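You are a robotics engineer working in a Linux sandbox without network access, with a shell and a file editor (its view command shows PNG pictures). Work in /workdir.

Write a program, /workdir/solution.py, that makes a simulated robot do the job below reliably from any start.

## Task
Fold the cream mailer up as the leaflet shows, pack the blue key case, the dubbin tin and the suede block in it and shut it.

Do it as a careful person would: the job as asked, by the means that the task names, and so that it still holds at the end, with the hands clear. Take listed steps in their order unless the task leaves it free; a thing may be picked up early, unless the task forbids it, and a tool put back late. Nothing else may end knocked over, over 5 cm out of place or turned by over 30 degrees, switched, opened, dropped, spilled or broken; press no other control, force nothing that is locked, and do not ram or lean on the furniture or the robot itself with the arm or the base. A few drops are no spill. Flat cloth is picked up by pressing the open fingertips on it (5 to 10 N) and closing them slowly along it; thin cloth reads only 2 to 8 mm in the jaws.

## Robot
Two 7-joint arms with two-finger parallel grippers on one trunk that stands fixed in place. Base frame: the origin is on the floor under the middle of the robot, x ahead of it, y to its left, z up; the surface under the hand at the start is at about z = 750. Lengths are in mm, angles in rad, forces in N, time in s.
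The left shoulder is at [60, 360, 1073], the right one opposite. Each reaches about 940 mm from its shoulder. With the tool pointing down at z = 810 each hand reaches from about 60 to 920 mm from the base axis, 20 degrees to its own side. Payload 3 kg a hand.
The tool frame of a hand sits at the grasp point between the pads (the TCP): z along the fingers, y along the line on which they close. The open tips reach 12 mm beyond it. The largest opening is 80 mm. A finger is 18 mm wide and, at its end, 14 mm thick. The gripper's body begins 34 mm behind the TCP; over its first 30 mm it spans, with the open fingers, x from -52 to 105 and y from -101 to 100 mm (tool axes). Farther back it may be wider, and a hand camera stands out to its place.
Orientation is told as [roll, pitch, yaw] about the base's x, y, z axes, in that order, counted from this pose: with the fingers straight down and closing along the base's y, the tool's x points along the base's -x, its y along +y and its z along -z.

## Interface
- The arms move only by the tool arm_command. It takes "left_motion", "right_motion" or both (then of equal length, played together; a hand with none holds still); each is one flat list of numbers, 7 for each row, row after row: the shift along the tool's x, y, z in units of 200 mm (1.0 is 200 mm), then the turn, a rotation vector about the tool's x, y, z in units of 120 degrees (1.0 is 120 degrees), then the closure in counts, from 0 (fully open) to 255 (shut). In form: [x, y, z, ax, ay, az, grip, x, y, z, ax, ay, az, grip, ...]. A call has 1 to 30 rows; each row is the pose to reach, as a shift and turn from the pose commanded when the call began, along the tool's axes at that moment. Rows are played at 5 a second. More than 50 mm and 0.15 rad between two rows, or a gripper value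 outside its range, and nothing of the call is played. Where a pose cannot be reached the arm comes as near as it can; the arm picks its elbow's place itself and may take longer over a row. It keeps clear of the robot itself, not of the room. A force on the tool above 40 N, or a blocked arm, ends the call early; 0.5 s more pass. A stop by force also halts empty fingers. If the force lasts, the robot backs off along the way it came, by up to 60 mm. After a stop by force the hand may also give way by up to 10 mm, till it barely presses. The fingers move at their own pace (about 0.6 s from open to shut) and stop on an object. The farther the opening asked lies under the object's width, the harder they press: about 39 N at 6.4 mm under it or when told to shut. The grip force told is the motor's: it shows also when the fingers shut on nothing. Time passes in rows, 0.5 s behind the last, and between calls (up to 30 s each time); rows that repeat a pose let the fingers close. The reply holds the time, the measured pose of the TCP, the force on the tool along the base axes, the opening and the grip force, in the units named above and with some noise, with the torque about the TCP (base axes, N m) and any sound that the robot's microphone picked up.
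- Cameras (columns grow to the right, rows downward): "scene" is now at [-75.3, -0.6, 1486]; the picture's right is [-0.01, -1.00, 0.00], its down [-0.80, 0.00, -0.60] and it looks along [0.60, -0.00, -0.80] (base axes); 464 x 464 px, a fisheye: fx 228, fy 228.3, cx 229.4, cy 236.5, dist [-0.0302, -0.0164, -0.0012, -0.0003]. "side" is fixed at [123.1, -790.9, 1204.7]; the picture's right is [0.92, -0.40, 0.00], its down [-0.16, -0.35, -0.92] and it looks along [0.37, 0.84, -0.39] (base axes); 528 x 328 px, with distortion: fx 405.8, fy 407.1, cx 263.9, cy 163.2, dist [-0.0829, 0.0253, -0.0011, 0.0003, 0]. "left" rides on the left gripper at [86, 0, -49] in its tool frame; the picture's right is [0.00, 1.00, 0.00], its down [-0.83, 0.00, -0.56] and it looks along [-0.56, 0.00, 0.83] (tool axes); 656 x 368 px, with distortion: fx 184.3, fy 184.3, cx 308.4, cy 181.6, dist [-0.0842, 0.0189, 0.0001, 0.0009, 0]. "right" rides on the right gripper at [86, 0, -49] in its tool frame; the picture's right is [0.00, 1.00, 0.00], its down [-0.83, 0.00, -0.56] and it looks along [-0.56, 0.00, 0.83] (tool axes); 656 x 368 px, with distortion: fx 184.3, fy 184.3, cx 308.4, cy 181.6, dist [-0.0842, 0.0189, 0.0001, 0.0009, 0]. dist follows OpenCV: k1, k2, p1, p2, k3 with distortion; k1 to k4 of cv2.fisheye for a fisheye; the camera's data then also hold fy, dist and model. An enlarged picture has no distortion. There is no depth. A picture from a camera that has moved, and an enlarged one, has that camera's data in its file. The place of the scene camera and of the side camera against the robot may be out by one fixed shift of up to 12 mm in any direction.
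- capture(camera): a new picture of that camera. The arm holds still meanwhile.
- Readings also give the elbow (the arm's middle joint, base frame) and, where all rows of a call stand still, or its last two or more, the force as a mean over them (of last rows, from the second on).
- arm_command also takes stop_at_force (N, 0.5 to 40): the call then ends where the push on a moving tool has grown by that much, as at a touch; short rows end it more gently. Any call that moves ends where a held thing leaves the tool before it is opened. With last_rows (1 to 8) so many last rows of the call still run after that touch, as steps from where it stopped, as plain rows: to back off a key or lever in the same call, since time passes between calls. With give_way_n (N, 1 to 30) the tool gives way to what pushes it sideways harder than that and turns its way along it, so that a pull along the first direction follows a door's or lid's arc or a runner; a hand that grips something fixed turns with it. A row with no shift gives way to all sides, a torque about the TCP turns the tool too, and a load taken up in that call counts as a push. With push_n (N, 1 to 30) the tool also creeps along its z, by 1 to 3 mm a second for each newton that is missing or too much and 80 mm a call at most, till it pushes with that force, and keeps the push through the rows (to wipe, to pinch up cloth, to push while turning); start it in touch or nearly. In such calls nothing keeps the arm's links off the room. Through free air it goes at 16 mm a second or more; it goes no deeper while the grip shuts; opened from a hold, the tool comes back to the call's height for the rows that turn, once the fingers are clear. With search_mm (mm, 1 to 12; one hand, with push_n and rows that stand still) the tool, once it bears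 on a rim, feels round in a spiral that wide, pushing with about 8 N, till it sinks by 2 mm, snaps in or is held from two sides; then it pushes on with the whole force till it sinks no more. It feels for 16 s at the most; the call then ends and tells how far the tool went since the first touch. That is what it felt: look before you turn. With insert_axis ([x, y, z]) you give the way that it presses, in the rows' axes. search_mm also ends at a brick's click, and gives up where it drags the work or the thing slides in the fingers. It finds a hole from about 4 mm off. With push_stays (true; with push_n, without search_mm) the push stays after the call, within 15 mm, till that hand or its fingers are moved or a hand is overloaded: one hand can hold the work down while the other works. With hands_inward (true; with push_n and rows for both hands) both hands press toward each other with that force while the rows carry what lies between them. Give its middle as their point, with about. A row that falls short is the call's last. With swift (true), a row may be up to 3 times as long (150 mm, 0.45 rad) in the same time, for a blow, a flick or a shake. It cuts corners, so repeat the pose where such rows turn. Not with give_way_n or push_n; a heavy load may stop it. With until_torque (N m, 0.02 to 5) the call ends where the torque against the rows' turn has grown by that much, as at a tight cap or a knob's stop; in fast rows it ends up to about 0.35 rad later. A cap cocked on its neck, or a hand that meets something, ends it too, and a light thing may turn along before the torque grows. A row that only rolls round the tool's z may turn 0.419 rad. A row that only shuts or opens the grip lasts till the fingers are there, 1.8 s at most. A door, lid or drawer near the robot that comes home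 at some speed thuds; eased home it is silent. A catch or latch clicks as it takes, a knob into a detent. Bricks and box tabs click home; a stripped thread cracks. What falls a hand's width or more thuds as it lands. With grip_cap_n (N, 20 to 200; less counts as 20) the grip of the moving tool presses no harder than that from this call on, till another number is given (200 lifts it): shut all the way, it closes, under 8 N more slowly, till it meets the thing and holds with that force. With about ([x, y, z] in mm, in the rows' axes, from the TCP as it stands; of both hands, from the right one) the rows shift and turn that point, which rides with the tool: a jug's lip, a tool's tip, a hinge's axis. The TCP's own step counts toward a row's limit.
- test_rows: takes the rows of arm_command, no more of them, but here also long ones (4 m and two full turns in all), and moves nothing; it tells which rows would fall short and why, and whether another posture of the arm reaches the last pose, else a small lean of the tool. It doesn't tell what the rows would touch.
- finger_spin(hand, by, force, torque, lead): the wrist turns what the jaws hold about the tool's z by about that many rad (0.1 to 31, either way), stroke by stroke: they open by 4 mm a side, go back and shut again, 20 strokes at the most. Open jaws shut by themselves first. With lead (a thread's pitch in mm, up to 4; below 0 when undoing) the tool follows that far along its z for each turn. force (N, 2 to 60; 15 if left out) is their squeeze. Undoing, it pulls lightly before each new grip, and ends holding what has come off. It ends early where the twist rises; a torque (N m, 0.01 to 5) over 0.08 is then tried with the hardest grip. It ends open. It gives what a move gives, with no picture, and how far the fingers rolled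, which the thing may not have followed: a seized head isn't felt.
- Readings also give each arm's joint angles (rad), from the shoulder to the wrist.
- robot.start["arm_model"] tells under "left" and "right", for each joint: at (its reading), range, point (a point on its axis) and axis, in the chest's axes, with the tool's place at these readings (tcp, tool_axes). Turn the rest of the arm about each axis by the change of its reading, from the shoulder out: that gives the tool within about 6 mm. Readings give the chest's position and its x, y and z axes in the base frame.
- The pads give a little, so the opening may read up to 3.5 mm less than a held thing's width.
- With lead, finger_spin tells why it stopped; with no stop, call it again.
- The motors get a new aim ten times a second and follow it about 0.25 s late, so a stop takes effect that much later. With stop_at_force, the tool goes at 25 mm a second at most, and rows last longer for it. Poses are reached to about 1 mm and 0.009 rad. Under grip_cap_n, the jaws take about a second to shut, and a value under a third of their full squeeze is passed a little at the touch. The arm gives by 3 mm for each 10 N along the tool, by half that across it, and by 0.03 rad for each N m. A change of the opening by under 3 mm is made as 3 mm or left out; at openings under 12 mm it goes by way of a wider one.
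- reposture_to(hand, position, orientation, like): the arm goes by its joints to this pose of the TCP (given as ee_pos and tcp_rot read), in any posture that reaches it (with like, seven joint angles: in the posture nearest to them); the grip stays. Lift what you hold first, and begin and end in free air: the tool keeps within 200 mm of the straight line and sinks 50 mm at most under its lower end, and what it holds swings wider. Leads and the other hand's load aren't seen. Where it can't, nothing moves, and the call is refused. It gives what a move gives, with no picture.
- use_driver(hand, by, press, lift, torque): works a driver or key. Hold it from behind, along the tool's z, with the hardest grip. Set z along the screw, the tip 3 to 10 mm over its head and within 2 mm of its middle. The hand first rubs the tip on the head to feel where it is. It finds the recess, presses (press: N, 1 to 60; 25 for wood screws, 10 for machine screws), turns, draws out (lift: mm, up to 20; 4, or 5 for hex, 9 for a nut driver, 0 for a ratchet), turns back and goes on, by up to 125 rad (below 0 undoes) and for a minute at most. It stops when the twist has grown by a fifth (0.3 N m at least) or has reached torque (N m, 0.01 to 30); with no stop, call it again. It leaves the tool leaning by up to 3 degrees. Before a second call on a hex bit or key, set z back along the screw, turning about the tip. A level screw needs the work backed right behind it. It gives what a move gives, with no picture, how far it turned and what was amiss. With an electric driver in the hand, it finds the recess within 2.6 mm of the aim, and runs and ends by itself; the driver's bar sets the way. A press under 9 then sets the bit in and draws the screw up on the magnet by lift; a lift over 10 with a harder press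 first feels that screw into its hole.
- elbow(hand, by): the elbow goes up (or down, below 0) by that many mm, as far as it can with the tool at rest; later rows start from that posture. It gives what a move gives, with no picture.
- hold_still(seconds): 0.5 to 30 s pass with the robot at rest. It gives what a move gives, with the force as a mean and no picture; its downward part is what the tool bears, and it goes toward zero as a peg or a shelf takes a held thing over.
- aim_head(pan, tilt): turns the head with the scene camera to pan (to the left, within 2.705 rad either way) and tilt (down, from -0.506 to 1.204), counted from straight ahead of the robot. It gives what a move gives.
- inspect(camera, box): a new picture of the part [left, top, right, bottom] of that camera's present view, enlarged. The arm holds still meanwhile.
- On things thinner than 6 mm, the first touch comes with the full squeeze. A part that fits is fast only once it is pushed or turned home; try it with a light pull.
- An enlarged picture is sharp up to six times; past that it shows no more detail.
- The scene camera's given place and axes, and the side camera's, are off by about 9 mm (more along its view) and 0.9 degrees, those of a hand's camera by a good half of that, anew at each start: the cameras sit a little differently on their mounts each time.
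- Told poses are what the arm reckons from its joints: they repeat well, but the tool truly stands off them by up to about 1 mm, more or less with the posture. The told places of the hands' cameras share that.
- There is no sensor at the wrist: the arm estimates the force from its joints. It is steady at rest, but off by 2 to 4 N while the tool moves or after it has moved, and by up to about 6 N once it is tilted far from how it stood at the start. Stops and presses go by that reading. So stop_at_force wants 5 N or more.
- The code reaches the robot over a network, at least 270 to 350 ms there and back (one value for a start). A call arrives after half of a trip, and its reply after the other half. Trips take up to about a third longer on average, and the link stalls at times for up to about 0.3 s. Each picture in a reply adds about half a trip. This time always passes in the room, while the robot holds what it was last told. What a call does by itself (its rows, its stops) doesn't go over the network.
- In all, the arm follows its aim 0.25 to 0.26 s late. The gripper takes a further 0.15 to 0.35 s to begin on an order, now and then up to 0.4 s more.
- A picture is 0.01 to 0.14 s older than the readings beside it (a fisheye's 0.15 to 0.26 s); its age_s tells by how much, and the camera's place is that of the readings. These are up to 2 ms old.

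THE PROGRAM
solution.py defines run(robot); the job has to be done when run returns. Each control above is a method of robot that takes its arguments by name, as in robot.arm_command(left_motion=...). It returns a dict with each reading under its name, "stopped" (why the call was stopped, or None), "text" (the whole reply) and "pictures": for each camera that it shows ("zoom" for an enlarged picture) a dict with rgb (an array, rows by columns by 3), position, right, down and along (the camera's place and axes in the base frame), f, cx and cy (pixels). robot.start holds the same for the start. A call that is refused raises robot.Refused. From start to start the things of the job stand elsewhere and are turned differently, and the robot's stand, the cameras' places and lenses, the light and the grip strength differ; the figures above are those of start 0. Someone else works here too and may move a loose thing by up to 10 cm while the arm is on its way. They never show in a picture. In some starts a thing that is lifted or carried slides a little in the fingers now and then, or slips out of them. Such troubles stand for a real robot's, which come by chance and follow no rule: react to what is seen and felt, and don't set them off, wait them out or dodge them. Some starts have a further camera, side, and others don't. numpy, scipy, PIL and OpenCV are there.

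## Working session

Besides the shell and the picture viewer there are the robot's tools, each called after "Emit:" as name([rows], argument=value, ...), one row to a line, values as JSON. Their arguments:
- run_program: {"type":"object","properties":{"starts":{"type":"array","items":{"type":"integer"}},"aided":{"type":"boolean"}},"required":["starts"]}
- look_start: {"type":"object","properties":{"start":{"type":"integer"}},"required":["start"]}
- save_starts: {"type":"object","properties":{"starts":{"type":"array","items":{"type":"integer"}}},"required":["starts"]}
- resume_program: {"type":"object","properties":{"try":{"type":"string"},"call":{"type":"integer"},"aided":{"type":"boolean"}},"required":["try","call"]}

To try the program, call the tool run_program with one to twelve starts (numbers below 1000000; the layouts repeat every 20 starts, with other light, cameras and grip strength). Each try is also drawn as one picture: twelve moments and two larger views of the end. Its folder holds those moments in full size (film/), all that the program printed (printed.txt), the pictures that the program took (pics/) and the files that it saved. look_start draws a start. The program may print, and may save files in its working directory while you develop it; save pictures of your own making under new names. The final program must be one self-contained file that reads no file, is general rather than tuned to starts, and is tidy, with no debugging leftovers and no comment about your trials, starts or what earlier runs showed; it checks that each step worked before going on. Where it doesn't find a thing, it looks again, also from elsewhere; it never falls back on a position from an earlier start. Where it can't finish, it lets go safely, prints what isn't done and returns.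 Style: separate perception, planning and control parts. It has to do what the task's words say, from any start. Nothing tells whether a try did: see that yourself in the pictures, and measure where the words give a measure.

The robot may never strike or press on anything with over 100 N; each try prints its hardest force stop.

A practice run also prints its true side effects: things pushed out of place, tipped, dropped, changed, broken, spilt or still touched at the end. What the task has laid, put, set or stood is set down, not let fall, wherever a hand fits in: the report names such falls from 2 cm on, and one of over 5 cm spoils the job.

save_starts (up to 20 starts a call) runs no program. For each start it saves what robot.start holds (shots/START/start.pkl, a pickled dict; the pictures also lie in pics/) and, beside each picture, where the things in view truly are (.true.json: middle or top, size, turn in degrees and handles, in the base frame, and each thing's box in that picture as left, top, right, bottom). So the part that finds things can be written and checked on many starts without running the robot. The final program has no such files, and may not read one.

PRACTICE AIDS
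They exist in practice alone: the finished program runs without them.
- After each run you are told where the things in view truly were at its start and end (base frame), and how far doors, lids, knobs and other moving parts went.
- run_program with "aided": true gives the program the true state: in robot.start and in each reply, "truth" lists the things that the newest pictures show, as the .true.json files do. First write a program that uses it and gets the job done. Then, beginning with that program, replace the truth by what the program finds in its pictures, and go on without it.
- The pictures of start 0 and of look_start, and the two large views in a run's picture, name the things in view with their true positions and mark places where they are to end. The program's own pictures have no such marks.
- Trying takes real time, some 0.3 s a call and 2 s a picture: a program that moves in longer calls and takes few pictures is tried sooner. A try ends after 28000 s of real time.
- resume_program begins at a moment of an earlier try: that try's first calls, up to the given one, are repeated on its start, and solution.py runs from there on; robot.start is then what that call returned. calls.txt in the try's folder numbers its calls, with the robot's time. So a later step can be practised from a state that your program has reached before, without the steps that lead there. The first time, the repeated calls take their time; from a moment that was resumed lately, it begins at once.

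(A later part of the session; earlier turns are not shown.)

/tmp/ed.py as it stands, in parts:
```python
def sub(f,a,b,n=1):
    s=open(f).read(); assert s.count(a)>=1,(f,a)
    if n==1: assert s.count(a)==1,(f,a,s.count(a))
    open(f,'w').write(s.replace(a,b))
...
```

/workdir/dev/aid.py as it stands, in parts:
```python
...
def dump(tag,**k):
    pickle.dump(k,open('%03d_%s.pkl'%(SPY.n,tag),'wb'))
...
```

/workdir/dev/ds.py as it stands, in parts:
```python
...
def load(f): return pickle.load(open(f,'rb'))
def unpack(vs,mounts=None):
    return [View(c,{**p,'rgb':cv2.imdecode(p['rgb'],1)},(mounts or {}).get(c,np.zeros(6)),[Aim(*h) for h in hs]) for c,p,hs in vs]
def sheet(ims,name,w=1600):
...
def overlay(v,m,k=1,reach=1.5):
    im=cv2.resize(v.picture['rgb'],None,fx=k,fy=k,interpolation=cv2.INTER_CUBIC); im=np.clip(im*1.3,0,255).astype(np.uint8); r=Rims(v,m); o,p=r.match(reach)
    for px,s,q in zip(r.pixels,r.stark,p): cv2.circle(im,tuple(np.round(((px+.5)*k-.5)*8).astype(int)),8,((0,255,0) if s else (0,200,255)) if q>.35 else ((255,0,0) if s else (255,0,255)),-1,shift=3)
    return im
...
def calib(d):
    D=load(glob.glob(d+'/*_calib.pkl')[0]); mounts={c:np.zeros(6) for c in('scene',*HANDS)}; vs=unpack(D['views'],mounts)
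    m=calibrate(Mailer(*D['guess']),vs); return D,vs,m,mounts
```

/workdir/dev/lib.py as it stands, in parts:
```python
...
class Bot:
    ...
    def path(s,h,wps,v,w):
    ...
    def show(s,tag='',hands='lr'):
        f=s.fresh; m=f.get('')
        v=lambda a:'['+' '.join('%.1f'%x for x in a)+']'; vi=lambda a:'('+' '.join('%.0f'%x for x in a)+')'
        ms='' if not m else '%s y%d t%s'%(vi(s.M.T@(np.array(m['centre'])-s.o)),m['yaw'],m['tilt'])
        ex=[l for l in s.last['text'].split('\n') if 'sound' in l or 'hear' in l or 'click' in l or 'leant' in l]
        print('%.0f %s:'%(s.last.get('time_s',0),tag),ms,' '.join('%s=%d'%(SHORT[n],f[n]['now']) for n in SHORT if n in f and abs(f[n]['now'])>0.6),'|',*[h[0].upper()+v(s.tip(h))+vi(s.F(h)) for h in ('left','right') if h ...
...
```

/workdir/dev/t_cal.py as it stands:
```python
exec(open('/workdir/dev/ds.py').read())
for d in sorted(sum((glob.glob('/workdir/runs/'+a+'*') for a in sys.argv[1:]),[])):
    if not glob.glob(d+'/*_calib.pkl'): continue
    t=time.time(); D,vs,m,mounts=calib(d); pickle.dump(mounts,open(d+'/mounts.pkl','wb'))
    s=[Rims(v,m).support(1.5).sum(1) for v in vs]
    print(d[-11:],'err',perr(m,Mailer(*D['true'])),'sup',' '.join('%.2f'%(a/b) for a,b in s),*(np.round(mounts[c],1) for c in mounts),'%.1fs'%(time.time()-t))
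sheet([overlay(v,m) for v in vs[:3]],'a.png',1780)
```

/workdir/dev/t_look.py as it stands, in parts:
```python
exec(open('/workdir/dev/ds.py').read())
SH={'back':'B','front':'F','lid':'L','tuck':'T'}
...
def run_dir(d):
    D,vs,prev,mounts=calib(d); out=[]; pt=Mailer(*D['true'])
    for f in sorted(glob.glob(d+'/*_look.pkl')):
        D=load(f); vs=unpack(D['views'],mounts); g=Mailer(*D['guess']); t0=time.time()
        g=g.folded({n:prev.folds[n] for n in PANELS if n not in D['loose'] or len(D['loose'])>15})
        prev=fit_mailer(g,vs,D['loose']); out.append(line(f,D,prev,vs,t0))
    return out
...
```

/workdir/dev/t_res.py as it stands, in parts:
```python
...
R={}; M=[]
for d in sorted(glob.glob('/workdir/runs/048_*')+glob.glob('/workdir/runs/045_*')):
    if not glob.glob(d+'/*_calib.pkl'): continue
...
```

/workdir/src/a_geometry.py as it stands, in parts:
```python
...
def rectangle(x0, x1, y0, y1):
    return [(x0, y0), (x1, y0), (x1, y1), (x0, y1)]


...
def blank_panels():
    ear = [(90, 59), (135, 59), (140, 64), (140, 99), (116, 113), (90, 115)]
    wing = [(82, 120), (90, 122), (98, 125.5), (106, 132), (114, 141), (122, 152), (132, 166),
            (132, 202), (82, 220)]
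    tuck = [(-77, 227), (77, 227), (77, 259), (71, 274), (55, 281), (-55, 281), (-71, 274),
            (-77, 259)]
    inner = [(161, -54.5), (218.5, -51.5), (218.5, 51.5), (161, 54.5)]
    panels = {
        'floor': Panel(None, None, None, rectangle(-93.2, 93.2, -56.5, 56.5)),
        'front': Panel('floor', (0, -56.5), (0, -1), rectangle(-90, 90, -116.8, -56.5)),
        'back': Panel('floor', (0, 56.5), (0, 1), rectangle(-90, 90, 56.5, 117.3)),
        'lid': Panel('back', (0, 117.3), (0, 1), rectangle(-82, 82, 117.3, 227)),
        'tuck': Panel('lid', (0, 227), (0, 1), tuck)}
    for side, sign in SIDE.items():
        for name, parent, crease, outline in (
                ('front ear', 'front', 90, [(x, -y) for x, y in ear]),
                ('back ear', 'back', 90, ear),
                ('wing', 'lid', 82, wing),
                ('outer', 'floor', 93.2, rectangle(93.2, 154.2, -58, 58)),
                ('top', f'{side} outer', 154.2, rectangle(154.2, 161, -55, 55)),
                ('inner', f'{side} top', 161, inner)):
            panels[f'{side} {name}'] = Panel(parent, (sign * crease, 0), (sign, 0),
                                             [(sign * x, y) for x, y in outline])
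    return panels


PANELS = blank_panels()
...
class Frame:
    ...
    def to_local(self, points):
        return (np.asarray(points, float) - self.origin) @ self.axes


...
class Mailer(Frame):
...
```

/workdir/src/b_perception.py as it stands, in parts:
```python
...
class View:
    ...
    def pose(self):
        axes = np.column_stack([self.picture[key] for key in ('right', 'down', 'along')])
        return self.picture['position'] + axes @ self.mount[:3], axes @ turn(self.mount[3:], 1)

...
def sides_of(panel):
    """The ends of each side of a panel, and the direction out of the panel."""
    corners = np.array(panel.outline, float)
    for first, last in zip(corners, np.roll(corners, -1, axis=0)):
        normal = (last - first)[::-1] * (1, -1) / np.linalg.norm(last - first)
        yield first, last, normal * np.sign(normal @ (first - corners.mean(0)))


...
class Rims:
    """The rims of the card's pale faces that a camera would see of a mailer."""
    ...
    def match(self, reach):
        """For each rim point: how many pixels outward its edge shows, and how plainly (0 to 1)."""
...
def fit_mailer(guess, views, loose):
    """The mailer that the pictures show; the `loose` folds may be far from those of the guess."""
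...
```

```bash
cd /workdir; cat src/c_planning.py
```

```text
# =================================================================================================
# Planning: the use of the table
# =================================================================================================

CLEAR_OF_BOX = 260.0    # a hand works freely this far to the side of the mailer's middle
SHOULDER = np.array([60.0, 360, 1073])
CAMERA_SWEEP = {'right': 270.0, 'left': 90.0}   # middle of the azimuths that each wrist reaches


def standby(hand):
    """High beside the work, hiding none of it and with the camera on it."""
    return Aim(np.array([480.0, -300 * SIDE[hand], 1150]), tool(CAMERA_SWEEP[hand], -15), 80)


def over_blank(hand, blank, azimuth):
    x, y, _ = blank.to_world(BLANK_MIDDLE)
    return aim((x + 55 * cos(azimuth) - 15, y - 160 * SIDE[hand], TABLE_Z + 210), tool(azimuth), 80)


def route(hand, start, goal, leaflet=None):
    """The way between two aims that turns the wrist round the side it can go, off the leaflet."""
    first, last = (wrap(azimuth_of(target) - CAMERA_SWEEP[hand]) for target in (start, goal))
    halfway = between(start, goal, np.linalg.norm(goal.tcp - start.tcp) / 2 + 1e-3, np.inf)[0]
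    corners = [start, goal]
    if abs(first - last) > 150:
        corners.insert(1, halfway._replace(axes=tool(CAMERA_SWEEP[hand] + (first + last) / 2)))
    way = through(corners, 39, 7.9)
    if leaflet is not None:
        room = min(25, *(clearance(end, leaflet) - 1 for end in (start, goal)))
        for index in range(len(way) - 1):
            while clearance(way[index], leaflet) < room:
                way[index] = moved(way[index], -8 * X)
    return way + [goal]


def overreach(hand, target):
    """By how much the flange is too near its shoulder, or too far, at and just above an aim."""
    flanges = [drawn_back(target, FLANGE + by).tcp for by in (0, 100)]
    spans = np.linalg.norm(flanges - SHOULDER * (1, -SIDE[hand], 1), axis=1)
    return max(0, 340 - spans.min(), spans.max() - 745)


def standby_postures(hand, arm, posture):
    """The postures in which an arm can wait at its standby, the one nearest to `posture` first."""
    postures = np.array([posture])
    tcp, axes, _, _ = arm.forward(postures)
    for step in route(hand, Aim(tcp[0], axes[0], 80), standby(hand)):
        postures, _ = arm.toward(postures, step)
    return arm.swings(postures[0], standby(hand))


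def ranked_postures(hand, arm, postures, aims, other_arm):
    """Unlike postures at the standby, by the strain of going from there through some aims and back.

    Strain is a joint near its end, a forearm near the other arm or an elbow near the trunk. The
    first of the postures is the present one and the second the natural one; both are preferred.
    """
    way = (route(hand, standby(hand), aims[0]) + through(aims, 40, 10)
           + route(hand, aims[-1], standby(hand)))
    strain, moving = 0, postures
    for step in way:
        moving, miss = arm.toward(moving, step)
        forearm = arm.spine(moving)[:, :7]
        gap = np.linalg.norm(forearm[:, :, None] - other_arm, axis=-1).min(axis=(1, 2))
        elbow, wrist = forearm[:, 0], forearm[:, -1]
        strain = np.maximum(strain, np.column_stack([
            13 - arm.room(moving), 5 * miss, (200 - gap) / 4, (-130 - elbow[:, 0]) / 8,
            (150 - wrist[:, 0]) / 4, (200 + SIDE[hand] * elbow[:, 1]) / 40]))
    cost = (strain ** 2).sum(1) / 8 + 3 * np.linalg.norm(postures - postures[1], axis=1)
    cost[0] -= 1
    ranked = []
    for posture in postures[np.argsort(cost)]:
        if all(np.linalg.norm(posture - better) > 0.7 for better in ranked):
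            ranked.append(posture)
    return ranked


def work_places(bench):
    """Where the blank lies to have its back raised, and where the rest is done."""
    middle = (bench.left + bench.right) / 2
    y = float(np.clip(0, middle - 60, middle + 60))
    near = max(min(bench.foot_at([y - 90, y + 90]).min() - 372, 430), bench.front + 58)
    far = min(bench.foot_at([y - 200, y + 200]).min() - 225, max(near + 40, 490))
    off_left_shoulder = np.clip(345 - near, 0, 50)
    return Frame(min(near, far), y - off_left_shoulder, SQUARE), Frame(far, y, SQUARE)


def slide_path(start, goal, bench):
    """Poses that take the flat blank to its goal, off the leaflet and on the table."""
    outline = np.vstack([FLAT_OUTLINE, [(x, -160, 0) for x in (-70, 70)]])
    spin = wrap(goal.yaw - start.yaw)
    first, last = start.to_world(BLANK_MIDDLE), goal.to_world(BLANK_MIDDLE)
    path = []
    for share in np.linspace(0, 1, int(abs(spin) / 8 + np.linalg.norm(last - first) / 40) + 2):
        yaw = start.yaw + share * spin
        pose = Frame(*(first + share * (last - first) - turn(Z, yaw) @ BLANK_MIDDLE)[:2], yaw)
        if abs(spin) > 40:
            pose.x += max(0, bench.front - pose.to_world(FLAT_OUTLINE)[:, 0].min())
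        x, y, _ = pose.to_world(outline).T
        by_leaflet = (y > bench.foot[0, 1] - 40) & (y < bench.foot[1, 1] + 40)
        pose.x -= np.max((x + 30 - bench.foot_at(y))[by_leaflet], initial=0)
        path.append(pose)
    return path + [goal]


def split_path(path):
    """Cut a path into legs that a wrist can turn through without a new grip."""
    if abs(wrap(path[-1].yaw - path[0].yaw)) <= 125:
        return [path]
    cut = next(i for i, pose in enumerate(path) if abs(wrap(path[-1].yaw - pose.yaw)) < 100)
    return [path[:cut + 1], path[cut:]]


def finely(path):
    """Poses along a path at which no part of the blank moves fast, easing in and out."""
    poses = np.array([(pose.x, pose.y, pose.yaw) for pose in path])
    poses[:, 2] = np.unwrap(poses[:, 2], period=360)
    steps = np.diff(poses, axis=0)
    along = np.r_[0, np.cumsum(np.hypot(*steps[:, :2].T) + 4.4 * np.abs(steps[:, 2]) + 1e-6)]
    count = int(along[-1] / 24) + 1
    stops = np.r_[0, 0.3, 1:count, count - 0.3, count] / count * along[-1]
    return [Frame(*(np.interp(stop, along, column) for column in poses.T)) for stop in stops]


def front_grip(mailer, goal_yaw):
    """The hand for the front wall of a turned blank, and whether it is used turned round."""
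    spin = wrap(goal_yaw - mailer.yaw)
    hand = 'left' if mailer.to_world((0, -60, 0))[1] > 40 else 'right'
    azimuth = mailer.yaw + (180 if hand == 'left' else 0)
    return hand, abs(wrap(azimuth + spin / 2 - CAMERA_SWEEP[hand])) > 90


def thing_points(name, thing):
    length, width = THING_SIZE[name]
    share = 0.7 if length == width else 1.0
    return thing.to_world([(x * length * share, y * width * share, z)
                           for x in np.linspace(-0.5, 0.5, 9) for y in np.linspace(-0.5, 0.5, 5)
                           for z in (8, THING_HEIGHT)])


def card_points(mailer):
    return np.array([a + (b - a) * share for outline in mailer.outlines()
                     for a, b in zip(outline, np.roll(outline, 1, axis=0))
                     for share in np.linspace(0, 1, 12)])


# A way to take a thing: the aim with open jaws, the thing's size between them, and how easy it is.
Grasp = namedtuple('Grasp', 'open span merit')


def choose_grasp(hand, name, thing, obstacles, to_pack):
    """The grasp with the most room. To be packed, a thing is held upright and across its width."""
    length, width = THING_SIZE[name]
    options = []
    for heading in range(0, 360, 30 if length == width else 90):
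        azimuth, span = thing.yaw + heading, length if heading % 180 else width
        if abs(wrap(azimuth - CAMERA_SWEEP[hand])) > 125 or span > (width if to_pack else 65):
            continue
        for lean in (0,) if to_pack else (0, -20, 20, -35, 35):
            target = aim(thing.to_world((0, 0, 4.5 + 9 * abs(sin(lean)))), tool(azimuth, lean),
                         min(80, span + 24))
            room = min(clearance(drawn_back(target, by), obstacles) for by in (0, 30, 65, 100))
            merit = (min(room, 15) - overreach(hand, target) / 3 - abs(lean) / 10
                     - abs(wrap(azimuth - 180)) / 60 - (span - width) / 8)
            options.append(Grasp(target, span, merit))
    return max(options, key=lambda grasp: grasp.merit)


def parking_room(name, xy, swept, work, bench, others):
    """How far places on the table are from everything that a waiting thing must keep off."""
    radius = np.hypot(*THING_SIZE[name]) / 2 - 4
    x, y = xy.T
    room = [KDTree(swept[:, :2]).query(xy)[0] - radius - 15,
            np.abs(y - work.y) - CLEAR_OF_BOX,
            x - bench.front - radius - 10,
            np.minimum(y - bench.right, bench.left - y) - THING_SIZE[name][1] / 2 - 15]
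    room += [np.hypot(x - other.x, y - other.y) - radius - 55 for other in others]
    return np.min(room, axis=0)


def parking_aim(hand, name, grasp, swept, work, bench, others):
    """Where to put a held thing down: the nearest place out of the way that is easy to fetch from."""
    edge = bench.left if hand == 'left' else bench.right
    xy = np.array([(x, y) for x in np.arange(bench.front, work.x + 300, 10)
                   for y in np.linspace(work.y, edge, 45)])
    room = parking_room(name, xy, swept, work, bench, others)
    leaflet, tip, lean = bench.leaflet_points(), tip_of(grasp.open), lean_of(grasp.open)
    azimuths = [180, CAMERA_SWEEP[hand]]
    fetched = azimuths if grasp.span == THING_SIZE[name][1] else azimuths[::-1]
    cost = np.hypot(*(xy - tip[:2]).T) + 50 * np.maximum(0, 12 - room)
    for x, y in xy[np.argsort(cost)]:
        for azimuth, later in zip(azimuths, fetched):
            goal = aim((x, y, tip[2] + 0.5), tool(azimuth, lean), 0)
            fetch = aim((x, y, tip[2]), tool(later), 80)
            if not overreach(hand, goal) + overreach(hand, fetch) and min(
                    clearance(target, leaflet) for target in (goal, drawn_back(goal, 100), fetch)) > 30:
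                return goal


# =================================================================================================
# Planning: strokes
#
# A stroke is a list of aims in the mailer's frame, written for the right hand. The left hand
# plays its mirror image.
# =================================================================================================

def press_flat():
    """Hold the blank down by the flat side wall."""
    axes = tool(0, -12)
    return [aim((211, 0, z), axes, 70, camera_side=8) for z in (70, 9, 9, 6, 4.5, 3, 1.5, 0, -1.5)]


def over_floor(mailer):
    """The space that a hand needs to work over the middle of the mailer."""
    return mailer.to_world([(x, y, z) for x in (-40, 40) for y in (-120, -40, 40)
                            for z in (220, 320, 420)])


def lift_off(held):
    return [moved(held, 10 * Z), moved(held, 120 * Z)]


class Pry:
    """Lifting a flap by its edge.

    One fingertip lies against the edge while the other presses the card behind the crease. The
    jaws squeeze lightly and the hand rocks on the pressing finger, so that the edge goes up with it.
    """
    # The flap's direction, its crease, its length and the place along it for the fingers.
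    FLAPS = {'front': (-1, -56.5, 60.3, -35), 'tuck': (1, 227, 54, -20)}
    PRESS = 26.0        # N on the card
    SQUEEZE = 12.5      # N on the edge; with much more the pressing finger skids

    def __init__(self, flap, angle=0.0):
        self.out, self.crease, self.length, self.x = self.FLAPS[flap]
        self.reach, height = self.length * cos(angle), self.length * sin(angle)
        self.flat = height < 4
        self.behind = min(17, 76 - self.reach)
        self.raised = max(0, height - 9)
        self.slant = np.degrees(np.arcsin(self.raised / (self.reach + self.behind + 11)))

    def look(self):
        return aim((self.x + 50, self.crease + self.out * 10, 150), tool(0), 80)

    def straddle(self):
        width = self.reach + self.behind

        def at(gap, z, tilt):
            return aim((self.x, self.crease + self.out * (self.reach + gap), z + self.raised),
                       tool(0, 0, self.out * (tilt + self.slant)), width, -self.out * width / 2)

        return ([at(6, z, -3.5) for z in (60, 7, 7, 4.5, 3, 2)] + [at(gap, 1, -3.5) for gap in (4, 2, 0)]
                + [at(-2, *step) for step in ((0.8, -3), (0.5, -2), (-0.5, -1), (-2.5, 0.5),
                                              (-5, 1), (-5, 1))])

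    def rocked(self, held, angle):
        pivot = held.tcp + held.axes @ (0, self.out * (held.width / 2 + 11), 9)
        return swung(held, pivot, X, self.out * angle)

    def easing(self, force):
        """The shift that leaves the right press and next to no drag on the card."""
        return (force - (0, 2 * self.out, self.PRESS)) * (0.13, 0.13, 0.38)

    def levelling(self, measured):
        """The rocking that brings the free fingertip to just above the table."""
        below = self.out * measured.axes[2, 1] * (measured.width + 14)
        if not self.flat or 1.45 < below < 1.9:
            return 0.0
        return min(0.5, np.degrees((below - 1.7) / (measured.width + 14)))

    def tilts(self):
        """The rocking that lifts the flap, in legs between which the squeeze is topped up."""
        legs = ((2, 5, 8, 12, 16), (19, 22), (25, 28), (31, 34))
        return [[max(0, tilt - self.slant) for tilt in leg] for leg in legs if leg[-2] > self.slant]

    def lifted(self, held, angle):
        return moved(self.rocked(held, angle),
                     -self.out * 3 * np.radians(angle) * Y - min(angle / 12, 1.5) * Z)

    def leave(self, held):
        return [jaws(moved(held, z * Z), held.width + 4) for z in (5, 12, 18)] + [
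            aim((self.x, self.crease + self.out * (self.length - 36), 45), tool(0), 78), self.look()]


def front_spot(x, up, angle):
    return spot('front', x, -56.5 - up, angle)


def hook_front(angle):
    """Get a pad under the lifted front wall and close the jaws until it stands between them."""
    x, edge = -35, front_spot(0, 60.3, angle)[1]

    def under(y, z, width):
        return aim((x, y, z), tool(0), width, across=width / 2)

    def holding(fold, up=46, width=None):
        natural = (PAD + BOARD * cos(fold)) * cos(fold) / sin(fold) + BOARD * sin(fold)
        target = aim(front_spot(x, up, fold), tool(0), natural, across=natural / 2, up=PAD)
        return target if width is None else jaws(target, width)

    return ([under(edge - 6, z, 62) for z in (60, 10, 10, 4.5)] + [under(edge + 8, 4.5, 48)] * 4
            + [holding(fold) for fold in (35, 35, 45, 45, 45, 58, 58, 75, 75, 75)]
            + [holding(90, width=0)] * 4 + [holding(90, up, 0) for up in (39, 33, 33)])


def bend_front(held):
    """Bend the pinched front wall inward and let it go where it will stay."""
    pivot = np.array([0, -56.5, BOARD / 2])
    stroke = [swung(held, pivot, X, 90 - fold) for fold in (100, 110, 120, 122, 122, 90, 80, 64)]
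    return stroke + [jaws(stroke[-1], 40)] * 2 + [jaws(moved(stroke[-1], 60 * Z), 40)]


def pinch_front(angle, x, lean, up):
    """Take the standing front wall between the jaws."""
    def at(fold, along, width):
        middle = (front_spot(x, along, fold) + 1.5 * np.array([0, sin(fold), cos(fold)]))
        return aim(middle, tool(0, lean), width)

    first = at(angle, up + 12, 54)
    above = [drawn_back(first, by) for by in (85, 15)]
    return above + [first, at((angle + 90) / 2, up, 54)] + [at(90, up, 0)] * 5


def unpinch(held, width):
    return [jaws(held, width)] * 3 + [jaws(drawn_back(held, 100), width)]


def crease_front(angle):
    """Push the front wall far inward: the way in, the last steps and the way out."""
    def at(fold, above=0):
        return aim(front_spot(35, 52, fold) + above * Z, tool(0, 0, np.clip(97 - fold, 0, 33)),
                   30, across=15)

    folds = [angle - 8] + list(np.linspace(angle, 130, 9))
    return ([at(angle - 8, 40)], [at(fold) for fold in folds],
            [at(fold) for fold in (138, 144, 150, 155)],
            [at(130), at(110), at(97)] + [aim((35, -62, z), tool(0), 30) for z in (60, 110)])


def raise_back(tuck):
    """Hook the tuck flap and swing the lid up, then push the back wall far inward."""
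    x = 20

    def point(along, back, lid, flap=0):
        y = 56.5 + along
        name = 'back' if y < 117.3 else 'lid' if y < 227 else 'tuck'
        return spot(name, x, y, *(back, lid, flap)[:('back', 'lid', 'tuck').index(name) + 1])

    def rear(place, width, tilt=0, up=0.0):
        return aim(place, tool(0, 0, tilt), width, across=-width / 2, up=up)

    def shut(along, back, lid, tilt):
        return aim(point(along, back, lid), tool(0, 0, tilt), 0, across=12)

    edge = point(224.8, 0, 0, tuck)[1]
    hook = [rear((x, edge + 7, z), 58, -2) for z in (60, 6, 6, 3, 1.2)]
    hook += [rear((x, edge - 3, 1.2), 58, -2)] * 3 + [rear((x, edge - 9, 3), 58)]
    swing = [rear(point(209, back, min(10, back + 4), tuck + 6), 44 if back > 4 else 58, 0, 17.5)
             for back in (0, 3, 6, 10, 15, 22, 30, 38, 45, 52, 60, 68, 75)]
    swing += [rear(point(along, back, 10, tuck + 5), 44, tilt)
              for back, tilt, along in ((85, -5, 196), (95, -15, 196), (105, -28, 198),
                                        (112, -37, 200), (118, -42, 200))]
    swing += [rear(point(200, 118, 10, tuck + 5), width, -42) for width in (33, 22, 11, 0, 0, 0)]
    push = [shut(165, 118, 8, -42), shut(125, 120, 6, -42), shut(85, 124, 3, -38),
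            shut(54, 130, 0, -28)]
    steps = [shut(53, back, 0, -20) for back in (138, 144, 150, 155)]
    away = [shut(53, 135, 0, -25), shut(55, 115, 0, -40), shut(60, 95, 0, -52),
            aim((x, 142, 102), tool(0, 0, -40), 0), aim((210, 150, 200), tool(0), 0)]
    return hook + swing, push, steps, away


# Fold of a back ear, and with it the hand's azimuth, lean and tilt and the height of the touch.
BACK_EAR_TURN = np.array([(-5, 18, -28, 2, 29), (25, 0, -29, 0, 29), (55, -17, -30, -2, 29),
                          (85, -35, -26, -6, 32), (100, -48, -20, -8, 35), (115, -60, -15, -7, 36),
                          (130, -70, -12, -5, 36), (145, -82, -11, -3, 36), (160, -90, -12, -6, 35)])


def fold_back_ear(back):
    """Sweep the ear round with one finger of the open hand: the way in, the sweep, the way out."""
    def at(fold, offset=(0, 0, 0), wall=78):
        azimuth, lean, tilt, up = (np.interp(fold, BACK_EAR_TURN[:, 0], column)
                                   for column in BACK_EAR_TURN.T[1:])
        return aim(spot('right back ear', 130, 56.5 + up, wall, fold) + offset,
                   tool(azimuth, lean, tilt), 76, across=-38, up=3, camera_side=-8)

    return ([at(-5, offset, min(back, 78)) for offset in ((55, 8, 90), (35, 8, 4), (0, 7, 0))],
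            [at(fold) for fold in (-5, 10, 25, 40, 55, 70, 85, 100, 115, 130, 140, 148, 155, 155, 155)],
            [at(140), at(125), at(110), at(100, (0, -5, 10)), at(100, (0, -10, 50)),
             aim((150, -50, 130), tool(-60), 76)])


def fold_front_ear():
    """Sweep the ear round with the shut fingers: the way in, the sweep, the way out."""
    def at(fold, offset=(0, 0, 0)):
        axes = tool(-90, np.interp(fold, (0, 45, 100), (-22, -18, 0)),
                    np.interp(fold, (0, 45, 100, 140), (0, -25, -26, -14)))
        touch = spot('right front ear', 130, -56.5 - np.interp(fold, (0, 90), (24, 28)), 76, fold)
        return aim(touch + offset, axes, 0, across=14 * np.clip(4 * sin(fold), -1, 1), up=4,
                   camera_side=-9 * np.clip(4 * cos(fold), -1, 1))

    return ([at(0, (0, -25, 80)), at(0, (0, -14, 0))],
            [at(fold) for fold in (0, 15, 30, 45, 60, 75, 90, 105, 120, 135, 150, 160, 160, 160)],
            [at(140), at(120), at(100), at(85), at(80, (6, 0, 50)),
             aim((200, -40, 140), tool(-80), 0)])


def tip_blank(held, angles):
    """With the front wall in the jaws, lift the far side of the blank."""
    return [swung(held, np.array([93.0, 0, 0]), Y, angle) for angle in angles]


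def at_wall(point, tilt, width, across=0.0, up=0.0):
    return aim(np.add(point, (0, -10, 0)), tool(-90, 0, -tilt), width, across, up)


def wall_spot(along, *folds):
    return spot('right inner', 161 + along, 0, *folds)


def ramp(point):
    """The shut fingers, slanted so that a side wall rides up on them."""
    return at_wall(point, 42, 0, 16, 12)


def beside_wall():
    return aim((250, -20, 160), tool(-90), 0)


def raise_wall():
    """From under the side wall, stand it up."""
    return ([ramp(wall_spot(57.5, *folds)) for folds in ((35, 4, 3), (45, 5, 4), (53, 6, 5))]
            + [at_wall(wall_spot(45, *folds), tilt, 0, 14)
               for folds, tilt in (((65, 6, 5), 42), ((78, 6, 5), 38), ((90, 8, 6), 32))])


def lower_wall():
    return (raise_wall()[-2:2:-1] + [at_wall(wall_spot(45, fold, 0, 0), 42, 0, 14)
                                     for fold in (55, 42, 35)]
            + [ramp((235, 0, 66)), beside_wall()])


def raise_wall_again(outer):
    start = np.clip(outer - 8, 25, 70)
    first = at_wall(wall_spot(45, start, 0, 0), 42, 0, 14)
    return [moved(first, 40 * X), first] + [
        at_wall(wall_spot(45, *folds), tilt, 0, 14)
        for folds, tilt in (((45, 0, 0), 42), ((60, 0, 0), 42), ((75, 3, 2), 38), ((90, 8, 6), 32))
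        if folds[0] > start]


def roll_wall():
    """Bend the top of the side wall over, then close the jaws to bring the inner wall down."""
    def inside(top, inner, along, tilt):
        point = wall_spot(along, 90, top, inner)
        width = (95.2 - point[0] - PAD * min(0, sin(tilt))) / cos(tilt)
        return at_wall(point, tilt, width, width / 2)

    over = [at_wall(wall_spot(45, 90, top, inner), tilt, width, 14 + width / 2)
            for top, inner, tilt, width in ((15, 8, 28, 16), (22, 10, 25, 32), (30, 10, 22, 48),
                                            (45, 10, 20, 52), (60, 10, 17, 52), (72, 10, 14, 52))]
    down = [inside(*step) for step in ((88, 12, 37, 8), (94, 22, 39, 2), (96, 34, 40, -4),
                                       (96, 46, 40, -8), (96, 56, 40, -8), (96, 62, 40, -8))
            for _ in range(2)]
    sweep = [jaws(at_wall((94.7, 0, 45.5), tilt, width, -width / 2, PAD), told)
             for width, tilt, told in ((23, -8, 18), (21, -6, 15), (19, -4, 12), (17, -2, 12),
                                       (15, 0, 7), (13, 1, 7), (11, 1, 3), *[(9.4, 0, 3)] * 3)]
    return over, down, sweep


def astride_wall(z, width):
    """Over the rolled wall, whose top meets the palm when the tips are about 18 mm up."""
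    return at_wall((89.8, 0, z), 0, width)


def clear_wall():
    return [astride_wall(20, 50)] * 3 + [astride_wall(30, 50), at_wall((100, -10, 110), 0, 50)]


def to_level():
    """Turn the hand from pointing down to pointing at the mailer's side."""
    return [aim((200, -40, 200), tool(-90), 80), aim((190, 0, 150), tool(180, 86), 80)]


def square_walls():
    """Press on the ears' upper corners and draw them together, which stands both walls upright."""
    def at(x, z, width):
        return aim((x, 0, z), tool(180, 87), width, camera_side=-9)

    return ([at(140, 85, 80), at(100, 72, 80), at(88, 67, 80)],
            [at(88, z, width) for z, width in ((64, 80), (62, 80), (61, 72), (60, 64), (59, 56),
                                               (58, 48), (57, 40), (56.5, 40), (56.5, 40))])


def leave_walls():
    return [aim((x, 0, z), tool(180, 87), width, camera_side=-9)
            for x, z, width in ((88, 66, 40), (100, 74, 60), (150, 90, 80))] + to_level()[::-1]


# Where each thing goes along the mailer, and the tilt of the hand that keeps its palm off the walls.
BERTHS = {'blue key case': (-42, -12), 'dubbin tin': (41, 12), 'suede block': (0, 0)}


def gateway(side):
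    """A point on the way between the box and a thing that passes in front of the lid's wings."""
    return aim((side * CLEAR_OF_BOX, -30, 95), tool(-90), 0)


def into_box(x, tilt):
    """The way down to where a thing is let go; the palm then just clears the walls."""
    def at(share, y, z, lean):
        return aim((share * x, y, z), tool(-90, lean, tilt), 0)

    return [at(0.6, -30, 85, -8), at(0.6, 0, 80, -8), at(0.6, 0, 62, -8), at(0.85, 0, 45, -4),
            at(1, 0, 26, 0), at(1, 0, 23.5, 0)]


LID_UP = 88.7           # fold of the back wall in the finished tray


def lid_direction(angle):
    return np.array([0, cos(angle), sin(angle)])


def lid_point(x, along, lid=0.0):
    return (np.array([x, 56.5, BOARD / 2]) + 60.8 * lid_direction(LID_UP)
            + along * lid_direction(LID_UP + lid))


def fold_flap(crease, outward, axes, first, last, radius, slant=0.0):
    """Fold a flap of the upright lid with the leading finger, ending with the jaws astride it."""
    inward = lid_direction(LID_UP + 90)
    leading = np.sign(axes[:, 1] @ inward)

    def face(fold, along):
        return (crease + along * (cos(fold) * outward + sin(fold) * inward)
                + BOARD / 2 * (sin(fold) * outward - cos(fold) * inward))

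    def at(fold, width, offset=0.0):
        back = FINGER if fold < 90 + slant else 0
        return aim(face(fold, radius + back * cos(slant)) + offset, axes, width,
                   across=leading * (width / 2 + back))

    def squeezing(fold):
        span = ((face(fold, radius) - crease) @ inward + BOARD / 2) / cos(slant)
        return at(fold, max(0, span + np.interp(fold, (120, 150), (6, 0))))

    folds = [fold for fold in (100, 112, 124, 135, 146, 157, 168, 175) if fold <= last]
    first = min(first, 65)
    behind = 16 * (sin(first) * outward - cos(first) * inward)
    return ([at(first, 0, behind + 60 * outward), at(first, 0, behind)],
            [at(*step) for step in zip(np.linspace(first, 88, 7), (0, 10, 20, 30, 38, 38, 38))]
            + [squeezing(fold) for fold in folds + folds[-1:] * 3])


def beside_wing():
    return [aim((220, -30, 170), tool(-90), 0), aim((220, 40, 150), tool(180, 80), 0)]


def fold_wing(angle):
    return fold_flap(lid_point(82, 62), X, tool(180, 80), angle, 175, 27)


def leave_wing(held):
    return [jaws(moved(held, offset), width)
            for offset, width in (((0, -8, 0), 25), ((0, -15, 0), 42), ((20, -15, 0), 42),
                                  ((130, -15, 0), 42))]


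def lean_on_wall():
    """Hold the box down by the top of its side wall, clear of the lid."""
    return [aim((x, -8, z), tool(180, 83), 64, camera_side=-9)
            for x, z in ((150, 90), (96, 72), (90.5, 68), (90.5, 68), (90.5, 64), (90.5, 62),
                         (90.5, 60), (90.5, 60))]


def over_tuck():
    return [aim((200, 20, 270), tool(-90), 0), aim((100, 60, 280), tool(0), 0)]


def fold_tuck(angle):
    return fold_flap(lid_point(30, 109.7), lid_direction(LID_UP), turn(X, -25) @ tool(0),
                     angle, 112, 25, 25)


def lid_and_tuck(lid, tuck, tilt, wider=0.0):
    """One fingertip on the lid and the other on the tuck flap, holding their angle."""
    crease, heading = lid_point(30, 109.7, lid), LID_UP + lid
    axes = turn(X, tilt) @ tool(0)
    touch = (crease + 25 * lid_direction(heading + tuck)
             + BOARD / 2 * lid_direction(heading + tuck - 90))
    inward = lid_direction(heading + 90)
    width = ((touch - crease) @ inward + BOARD / 2) / (axes[:, 1] @ inward)
    return aim(touch - width * axes[:, 1], axes, width + wider, across=-(width + wider) / 2)


def lower_lid():
    """Bring the tuck flap in behind the front wall, then let it go and press the lid home."""
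    return ([lid_and_tuck(lid, 112, lid - 25) for lid in (*range(0, 31, 5), 38, 46, 54, 60, 66, 72)],
            [lid_and_tuck(lid, 112, tilt, wider)
             for lid, tilt, wider in ((72, 47, 10), (73, 44, 22), (76, 38, 26), (80, 32, 26),
                                      (85, 28, 26), (89, 25, 26), (92, 25, 26), (93, 25, 26))])
```

```bash
cd /workdir; cat > dev/t_res2.py <<'E'
exec(open('/workdir/dev/ds.py').read())
# joint linear fit over all datasets: per-dataset pose+mounts, shared per-side offsets
cv2.setNumThreads(1)
keys={}; blocks=[]
for d in sorted(glob.glob('/workdir/runs/048_*')+glob.glob('/workdir/runs/045_*')+glob.glob('/workdir/runs/047_*')+glob.glob('/workdir/runs/051_*')):
    if not glob.glob(d+'/*_calib.pkl'): continue
    D,vs,m,mounts=calib(d); rows=[]; cams=list(mounts)
    for v in vs:
        r=Rims(v,m); o,p=r.match(1.5); L=m.to_local(r.points); eye,ax=v.pose(); sc=np.hypot(*r.rates[:,:2].T)
        T=np.zeros((len(o),21)); T[:,:2]=r.rates[:,:2]; T[:,2]=np.radians((np.cross(Z,r.points-m.origin)*r.rates).sum(1)); f=3+6*cams.index(v.camera)
        T[:,f:f+6]=-np.hstack([r.rates@ax,np.radians(np.cross(r.points-eye,r.rates)@ax)])
        for i in np.flatnonzero(p>.4):
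            n=list(PANELS)[r.panels[i]]; S=list(sides_of(PANELS[n])); l=L[i]; j=np.argmin([abs(w@(l[:2]-a))+ (np.linalg.norm(l[:2]-(a+b)/2)>np.linalg.norm(a-b)/2+1)*9 for a,b,w in S]); a,b,w=S[j]
            k=(n.replace('left ','').replace('right ',''),*np.round([abs((a+b)[0])/2,(a+b)[1]/2]).astype(int).tolist())
            rows.append((T[i],keys.setdefault(k,len(keys)),sc[i],o[i],p[i]*r.weights[i]/3/(0.25+0.25*r.scales[i]**2)))
    blocks.append((rows,np.r_[0,0,0,*(mounts[c] for c in cams)]))
K=len(keys)+1; H=np.eye(K)/2**2; g=np.zeros(K); P=np.r_[1e-4,1e-4,1e-4,np.tile([1/25,1/25,1/25,1/.25,1/.25,1/.25],3)]; cnt=np.zeros(K); keep=[]
for rows,cur in blocks:
    A=np.array([r[0] for r in rows]); B=np.zeros((len(rows),K)); B[np.arange(len(rows)),[r[1] for r in rows]]=[r[2] for r in rows]; B[:,-1]=1
    y=np.array([r[3] for r in rows]); w=np.array([r[4] for r in rows]); w=w/(1+(y/2.5)**2); cnt+=(B!=0).sum(0)
    Haa=np.linalg.inv((A.T*w)@A+np.diag(P)); Hab=(A.T*w)@B; ga=(A.T*w)@y-P*cur
    H+=(B.T*w)@B-Hab.T@Haa@Hab; g+=(B.T*w)@y-Hab.T@Haa@ga; keep.append((Haa,Hab,ga,cur))
x=np.linalg.solve(H,g); print(len(blocks),'px offset',x[-1].round(2))
print('; '.join('%s %d,%d: %.1f(%d)'%(*k,x[i],cnt[i]) for k,i in sorted(keys.items()) if cnt[i]>30))
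M=np.array([cur+Haa@(ga-Hab@x) for Haa,Hab,ga,cur in keep]); print(M.mean(0)); print(M.std(0))
E
OMP_NUM_THREADS=1 python3 dev/t_res2.py
```

```text
28 px offset 0.01
back 0,117: 0.3(406); back ear 103,114: 0.8(1388); back ear 112,59: -0.7(2325); back ear 128,106: 1.5(1595); back ear 138,62: 1.3(245); back ear 140,82: 2.3(1665); floor 0,-56: 0.2(192); floor 0,56: -0.0(187); front 0,-117: 0.6(4044); front ear 103,-114: 0.6(1179); front ear 112,-59: -0.9(1950); front ear 128,-106: 1.3(1317); front ear 138,-62: 1.5(216); front ear 140,-82: 2.3(1511); inner 190,-53: -0.6(2942); inner 190,53: -0.4(3094); inner 218,0: 1.9(4300); lid 0,227: 0.7(222); lid 82,172: 0.8(295); outer 124,-58: -0.1(3122); outer 124,58: -0.2(3078); outer 154,0: 0.7(402); top 158,-55: -1.2(241); top 158,55: -1.0(240); tuck 0,281: 1.0(2318); tuck 63,278: 1.9(599); tuck 74,266: 1.5(601); tuck 77,243: 0.5(1397); wing 86,121: -0.0(514); wing 94,124: 0.6(540); wing 102,129: 1.1(490); wing 107,211: 0.9(2866); wing 110,136: 1.8(459); wing 118,146: 2.2(669); wing 127,159: 1.8(683); wing 132,184: 1.9(1641)
[ 0.  -0.1  0.  -0.9  2.6  1.7 -0.   0.1  0.  -0.3  1.   3.1 -0.  -0.   0.   0.3  0.2  0.7  0.1  0.1  0.1]
[ 0.2  0.4  0.1  5.9  6.4 10.8  0.4  0.5  0.5  2.9  2.4  4.7  0.4  0.2  0.3  3.5  2.8  4.4  0.3  0.4  0.3]
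```

```bash
cd /workdir; cat /tmp/ed.py; python3 - <<'E'
exec(open('/tmp/ed.py').read())
s=open(G).read()
a=s.index("    ear = [(90, 59)"); b=s.index("    panels = {")
s=s[:a]+'''    ear = [(90, 59.8), (136.8, 59.8), (142.3, 64.5), (142.3, 99.3), (116.5, 113.9), (90, 115.7)]
    wing = [(82, 120), (90, 121.8), (98.3, 124.9), (107, 131), (115.6, 139.7), (123.8, 150.8),
            (133.9, 165.3), (133.9, 202.2), (82, 221)]
    tuck = [(-77.5, 227), (77.5, 227), (77.5, 260), (72, 275.4), (56, 282), (-56, 282),
            (-72, 275.4), (-77.5, 260)]
    inner = [(161, -54), (220.4, -51), (220.4, 51), (161, 54)]
'''+s[b:]
s=s.replace("-116.8, -56.5","-117.4, -56.5").replace("rectangle(154.2, 161, -55, 55)","rectangle(154.2, 161, -54, 54)")
open(G,'w').write(s)
E
export OMP_NUM_THREADS=1 OPENBLAS_NUM_THREADS=1; python3 dev/t_cal.py 048 | cut -c1-190; time python3 dev/t_look.py 1.2 048_start24 048_start33
```

```text
def sub(f,a,b,n=1):
    s=open(f).read(); assert s.count(a)>=1,(f,a)
    if n==1: assert s.count(a)==1,(f,a,s.count(a))
    open(f,'w').write(s.replace(a,b))
def cut(f,a,b,new):
    s=open(f).read(); i=s.index(a); j=s.index(b,i) if b else len(s); open(f,'w').write(s[:i]+new+s[j:])
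G,V,P,C=('/workdir/src/'+n for n in('a_geometry.py','b_perception.py','c_planning.py','d_control.py'))
048_start21 err [ 0.3  0.1 -0.2] sup 0.89 0.91 0.90 0.88 0.90 [ 5.6 -0.5 18.4  0.6 -0.2  0.2] [-0.1 -0.1  8.   0.  -0.3  0.4] [ 4.8 -6.8  6.4  0.3  0.3  0.1] 2.4s
048_start24 err [-0.  -0.8 -0. ] sup 0.90 0.90 0.88 0.90 0.89 [ 0.6 -4.4 -5.7  0.   0.2  0.1] [-4.   4.   5.7 -0.3  0.1 -0.5] [ 3.8  2.4 -2.   0.6  0.1  0. ] 2.3s
048_start25 err [-1.3 -0.3 -0.3] sup 0.88 0.84 0.67 0.75 0.79 [-6.6  0.5 -4.8 -0.5 -0.7  1.5] [-0.4 -1.   6.6 -0.2  0.2  0.3] [-0.7  2.   4.   0.7  0.3  0.1] 2.6s
048_start27 err [ 0.4 -0.1  0.1] sup 0.86 0.87 0.86 0.85 0.81 [ 13.4   0.6 -12.8  -0.2  -0.1  -0.4] [ 0.  -0.7  1.2  0.7  0.2 -0.4] [ 3.2  0.3 -1.6  0.3 -0.1  0.2] 2.8s
048_start28 err [-0.9 -0.1 -0.1] sup 0.86 0.82 0.88 0.82 0.88 [14.2  3.4 16.2 -0.   1.2  0.4] [ 9.3  1.8  3.6 -0.8 -0.3  0.4] [-1.5 -3.4 -3.7 -0.1 -0.4  0.2] 2.6s
048_start29 err [-0.   0.5 -0.1] sup 0.91 0.83 0.78 0.81 0.84 [ 1.4 10.4 12.6 -0.5  0.1  0.2] [ 0.2  0.1  3.5  0.1 -0.1  0.5] [ 3.5  3.   5.1 -0.2 -0.1  0. ] 2.4s
048_start31 err [-0.4  0.1  0.2] sup 0.90 0.79 0.79 0.78 0.81 [-6.2  7.8 -8.8  0.3  0.1 -0.3] [-1.2 -1.3  5.  -0.   0.1 -0.2] [-5.   1.8  0.6  0.3  0.7 -0.4] 2.5s
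048_start32 err [0.4 0.6 0. ] sup 0.89 0.88 0.90 0.84 0.89 [ -0.9  -4.2 -13.5  -0.2  -0.4  -0. ] [ 2.5  1.   0.7 -0.  -0.2  0.3] [ 1.3 -3.3 -0.8 -0.3  0.1  0.3] 2.5s
048_start33 err [-0.1 -0.1  0.4] sup 0.89 0.85 0.87 0.89 0.82 [ -9.  -10.7  12.8  -0.3   0.3   0. ] [-1.5  5.3 -7.2  0.7 -0.2 -0.1] [ 1.4 -2.   0.4 -0.1  0.1 -0.3] 2.6s
048_start34 err [-0.5  0.5 -0.4] sup 0.86 0.74 0.86 0.84 0.88 [-2.9  5.7 -6.1  0.5 -0.4 -0.1] [-2.7  3.4 -0.3 -0.1  0.1 -0. ] [-3.5 -1.7 -3.4  0.2  0.2  0.3] 2.4s
048_start35 err [-0.   0.3 -0.2] sup 0.87 0.85 0.81 0.80 0.86 [-13.1  -5.4  21.   -0.5  -0.5  -0.8] [ 2.9  5.4  1.3  0.3 -0.4  0.2] [ 0.5  0.6 -3.2  0.3  0.3 -0.3] 2.4s
048_start36 err [-0.5  0.7  0.3] sup 0.91 0.84 0.89 0.77 0.88 [-6.3 -1.8  3.4 -0.4  0.3 -0.9] [ 1.5 -1.9  6.2  0.4  0.  -0.1] [-1.3 -3.3  9.3 -0.1 -0.1  0.2] 2.6s
24 167 [-0.3  0.5  0.1] sup0.64 rb-13+11 3s
24 291 [-0.6  0.3  0.3] sup0.61 rT88+7 6s
24 333 [-0.2  0.8  0.2] sup0.57 lI90+3 lf89+7 1s
24 350 [-0.6  0.6  0.2] sup0.62 rb89-10 10s
24 368 [-0.6  0.8  0.2] sup0.57 rb89-10 1s
24 384 [-0.6  0.7  0.2] sup0.57 rb89-10 rf89-4 2s
24 403 [-0.2  0.6  0.3] sup0.55 lI90+9 2s
24 417 [-0.7 -0.1  0.3] sup0.57 rb89-10 1s
24 432 [-0.3  0.5  0.4] sup0.67 lI90+8 lW92-27 lb89+11 lf89+18 rW103-30 rf89-5 4s
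33 289 [-0.8  1.1  0.5] sup0.55 rI0+107 6s
33 307 [-0.7  0.9  0.4] sup0.56 T27+24 4s
33 344 [-0.9  0.2  0.6] sup0.59 rT90+14 5s
33 372 [-0.8  0.8  0.3] sup0.59 rT90+15 6s
33 388 [-0.6  0.2  0.3] sup0.58 lf89+7 rT90+14 1s
33 404 [-0.7  0.3  0.3] sup0.58 lf89+8 rT90+13 1s
33 420 [-0.7  0.2  0.3] sup0.58 lf89+8 rT90+13 2s
33 446 [-0.8  0.2  0.4] sup0.57 lf89+12 rT89+14 2s
33 459 [-0.7  0.4  0.2] sup0.59 rb89-5 2s
33 474 [-0.1  0.2  0.1] sup0.69 lI90-20 lW97-32 lf89+21 rT89+10 rf89+10 4s
68 mean [-0.41, 0.21, 0.19] med abs [0.54, 0.49, 0.17] p95 [1.18, 0.85, 0.43]
B 0.0/0.7 F -0.8/1.2 L -0.2/1.0 T -0.3/1.1 lI 0.4/3.0 lO -0.2/1.4 lW -0.2/1.1 lb 0.7/2.5 lf 0.1/7.0 rI -0.6/3.4 rO -0.2/0.9 rT 1.1/13.8 rW -0.2/0.9 rb -0.1/9.8 rf -0.1/2.7
real	1m27.572s
user	2m49.511s
sys	0m0.463s
```

```bash
cd /workdir; python3 - <<'E'
exec(open('/tmp/ed.py').read())
sub('dev/t_look.py',"prev=fit_mailer(g,vs,D['loose']); out","prev=fit_mailer(g,vs,D['loose']); pickle.dump(((g.x,g.y,g.yaw,g.folds),(prev.x,prev.y,prev.yaw,prev.folds),mounts),open(f+'.est','wb')); out")
E
cat > dev/show.py <<'E'
exec(open('/workdir/dev/ds.py').read())
# show.py RUN:CALL[:views] ...   (chained estimate if there, else logged estimate; suffix t = truth, n = none)
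ims=[]
for a in sys.argv[1:]:
    r,c,*o=a.split(':'); o=o[0] if o else '012'; f=glob.glob('/workdir/runs/%s/%03d_look.pkl'%(r,int(c)))[0]; D=load(f)
    g,e,mounts=load(f+'.est') if os.path.exists(f+'.est') else (D['guess'],D['est'],D['mounts'])
    vs=unpack(D['views'],mounts); m=Mailer(*(D['true'] if 't' in o else e)); print(a,D['loose'],[v.camera for v in vs])
    for i,v in enumerate(vs):
        if str(i) in o: ims.append(np.clip(v.picture['rgb']*1.3,0,255).astype(np.uint8) if 'n' in o else overlay(v,m))
sheet(ims,'a.png',1800)
E
export OMP_NUM_THREADS=1 OPENBLAS_NUM_THREADS=1; time python3 dev/t_look.py 1.3 048_start33 048_start35 045_start29 048_start27| grep -v -E 'r?[rl][bfT](8|9)[0-9][+-][0-9]+ [0-9]+s'
```

```text
29 200 [ 0.6 -0.  -0. ] sup0.56 T24+26 2s
29 208 [ 0.8 -0.2 -0.2] sup0.55 T24+27 2s
29 214 [ 0.8 -0.7 -0.3] sup0.58 T24+26 2s
29 230 [ 0.6 -0.5 -0.2] sup0.54 T24+24 3s
29 254 [0.4 0.5 0.3] sup0.52 T24+27 5s
29 276 [ 0.5  0.1 -0.2] sup0.52 T24+10 6s
27 180 [ 0.1 -0.3  0.1] sup0.64 rW0-5 1s
33 289 [-0.8  1.1  0.5] sup0.55 rI0+107 6s
33 307 [-0.7  0.9  0.4] sup0.56 T27+24 3s
35 203 [ 0.   0.9 -0.1] sup0.67 rT0-6 1s
131 mean [-0.06, 0.12, 0.0] med abs [0.37, 0.46, 0.15] p95 [0.96, 1.04, 0.45]
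B 0.1/0.9 F -0.8/1.4 L -0.5/1.1 T -0.3/10.3 lI 0.4/2.6 lO -0.2/1.1 lT -0.8/1.8 lW -0.2/1.4 lb 0.3/3.0 lf 0.5/3.6 rI 0.5/3.3 rO -0.2/1.0 rT 1.3/13.3 rW -0.3/1.2 rb -0.1/2.3 rf -0.1/2.1
real	2m48.428s
user	5m4.647s
sys	0m0.954s
```

```bash
cd /workdir; python3 dev/show.py 048_start33:289:012 045_start29:200:01
```

```text
048_start33:289:012 ['right outer', 'right top', 'right inner', 'front', 'back', 'right front ear', 'right back ear'] ['scene', 'left', 'right']
045_start29:200:01 ['left back ear', 'back'] ['scene', 'left']
```

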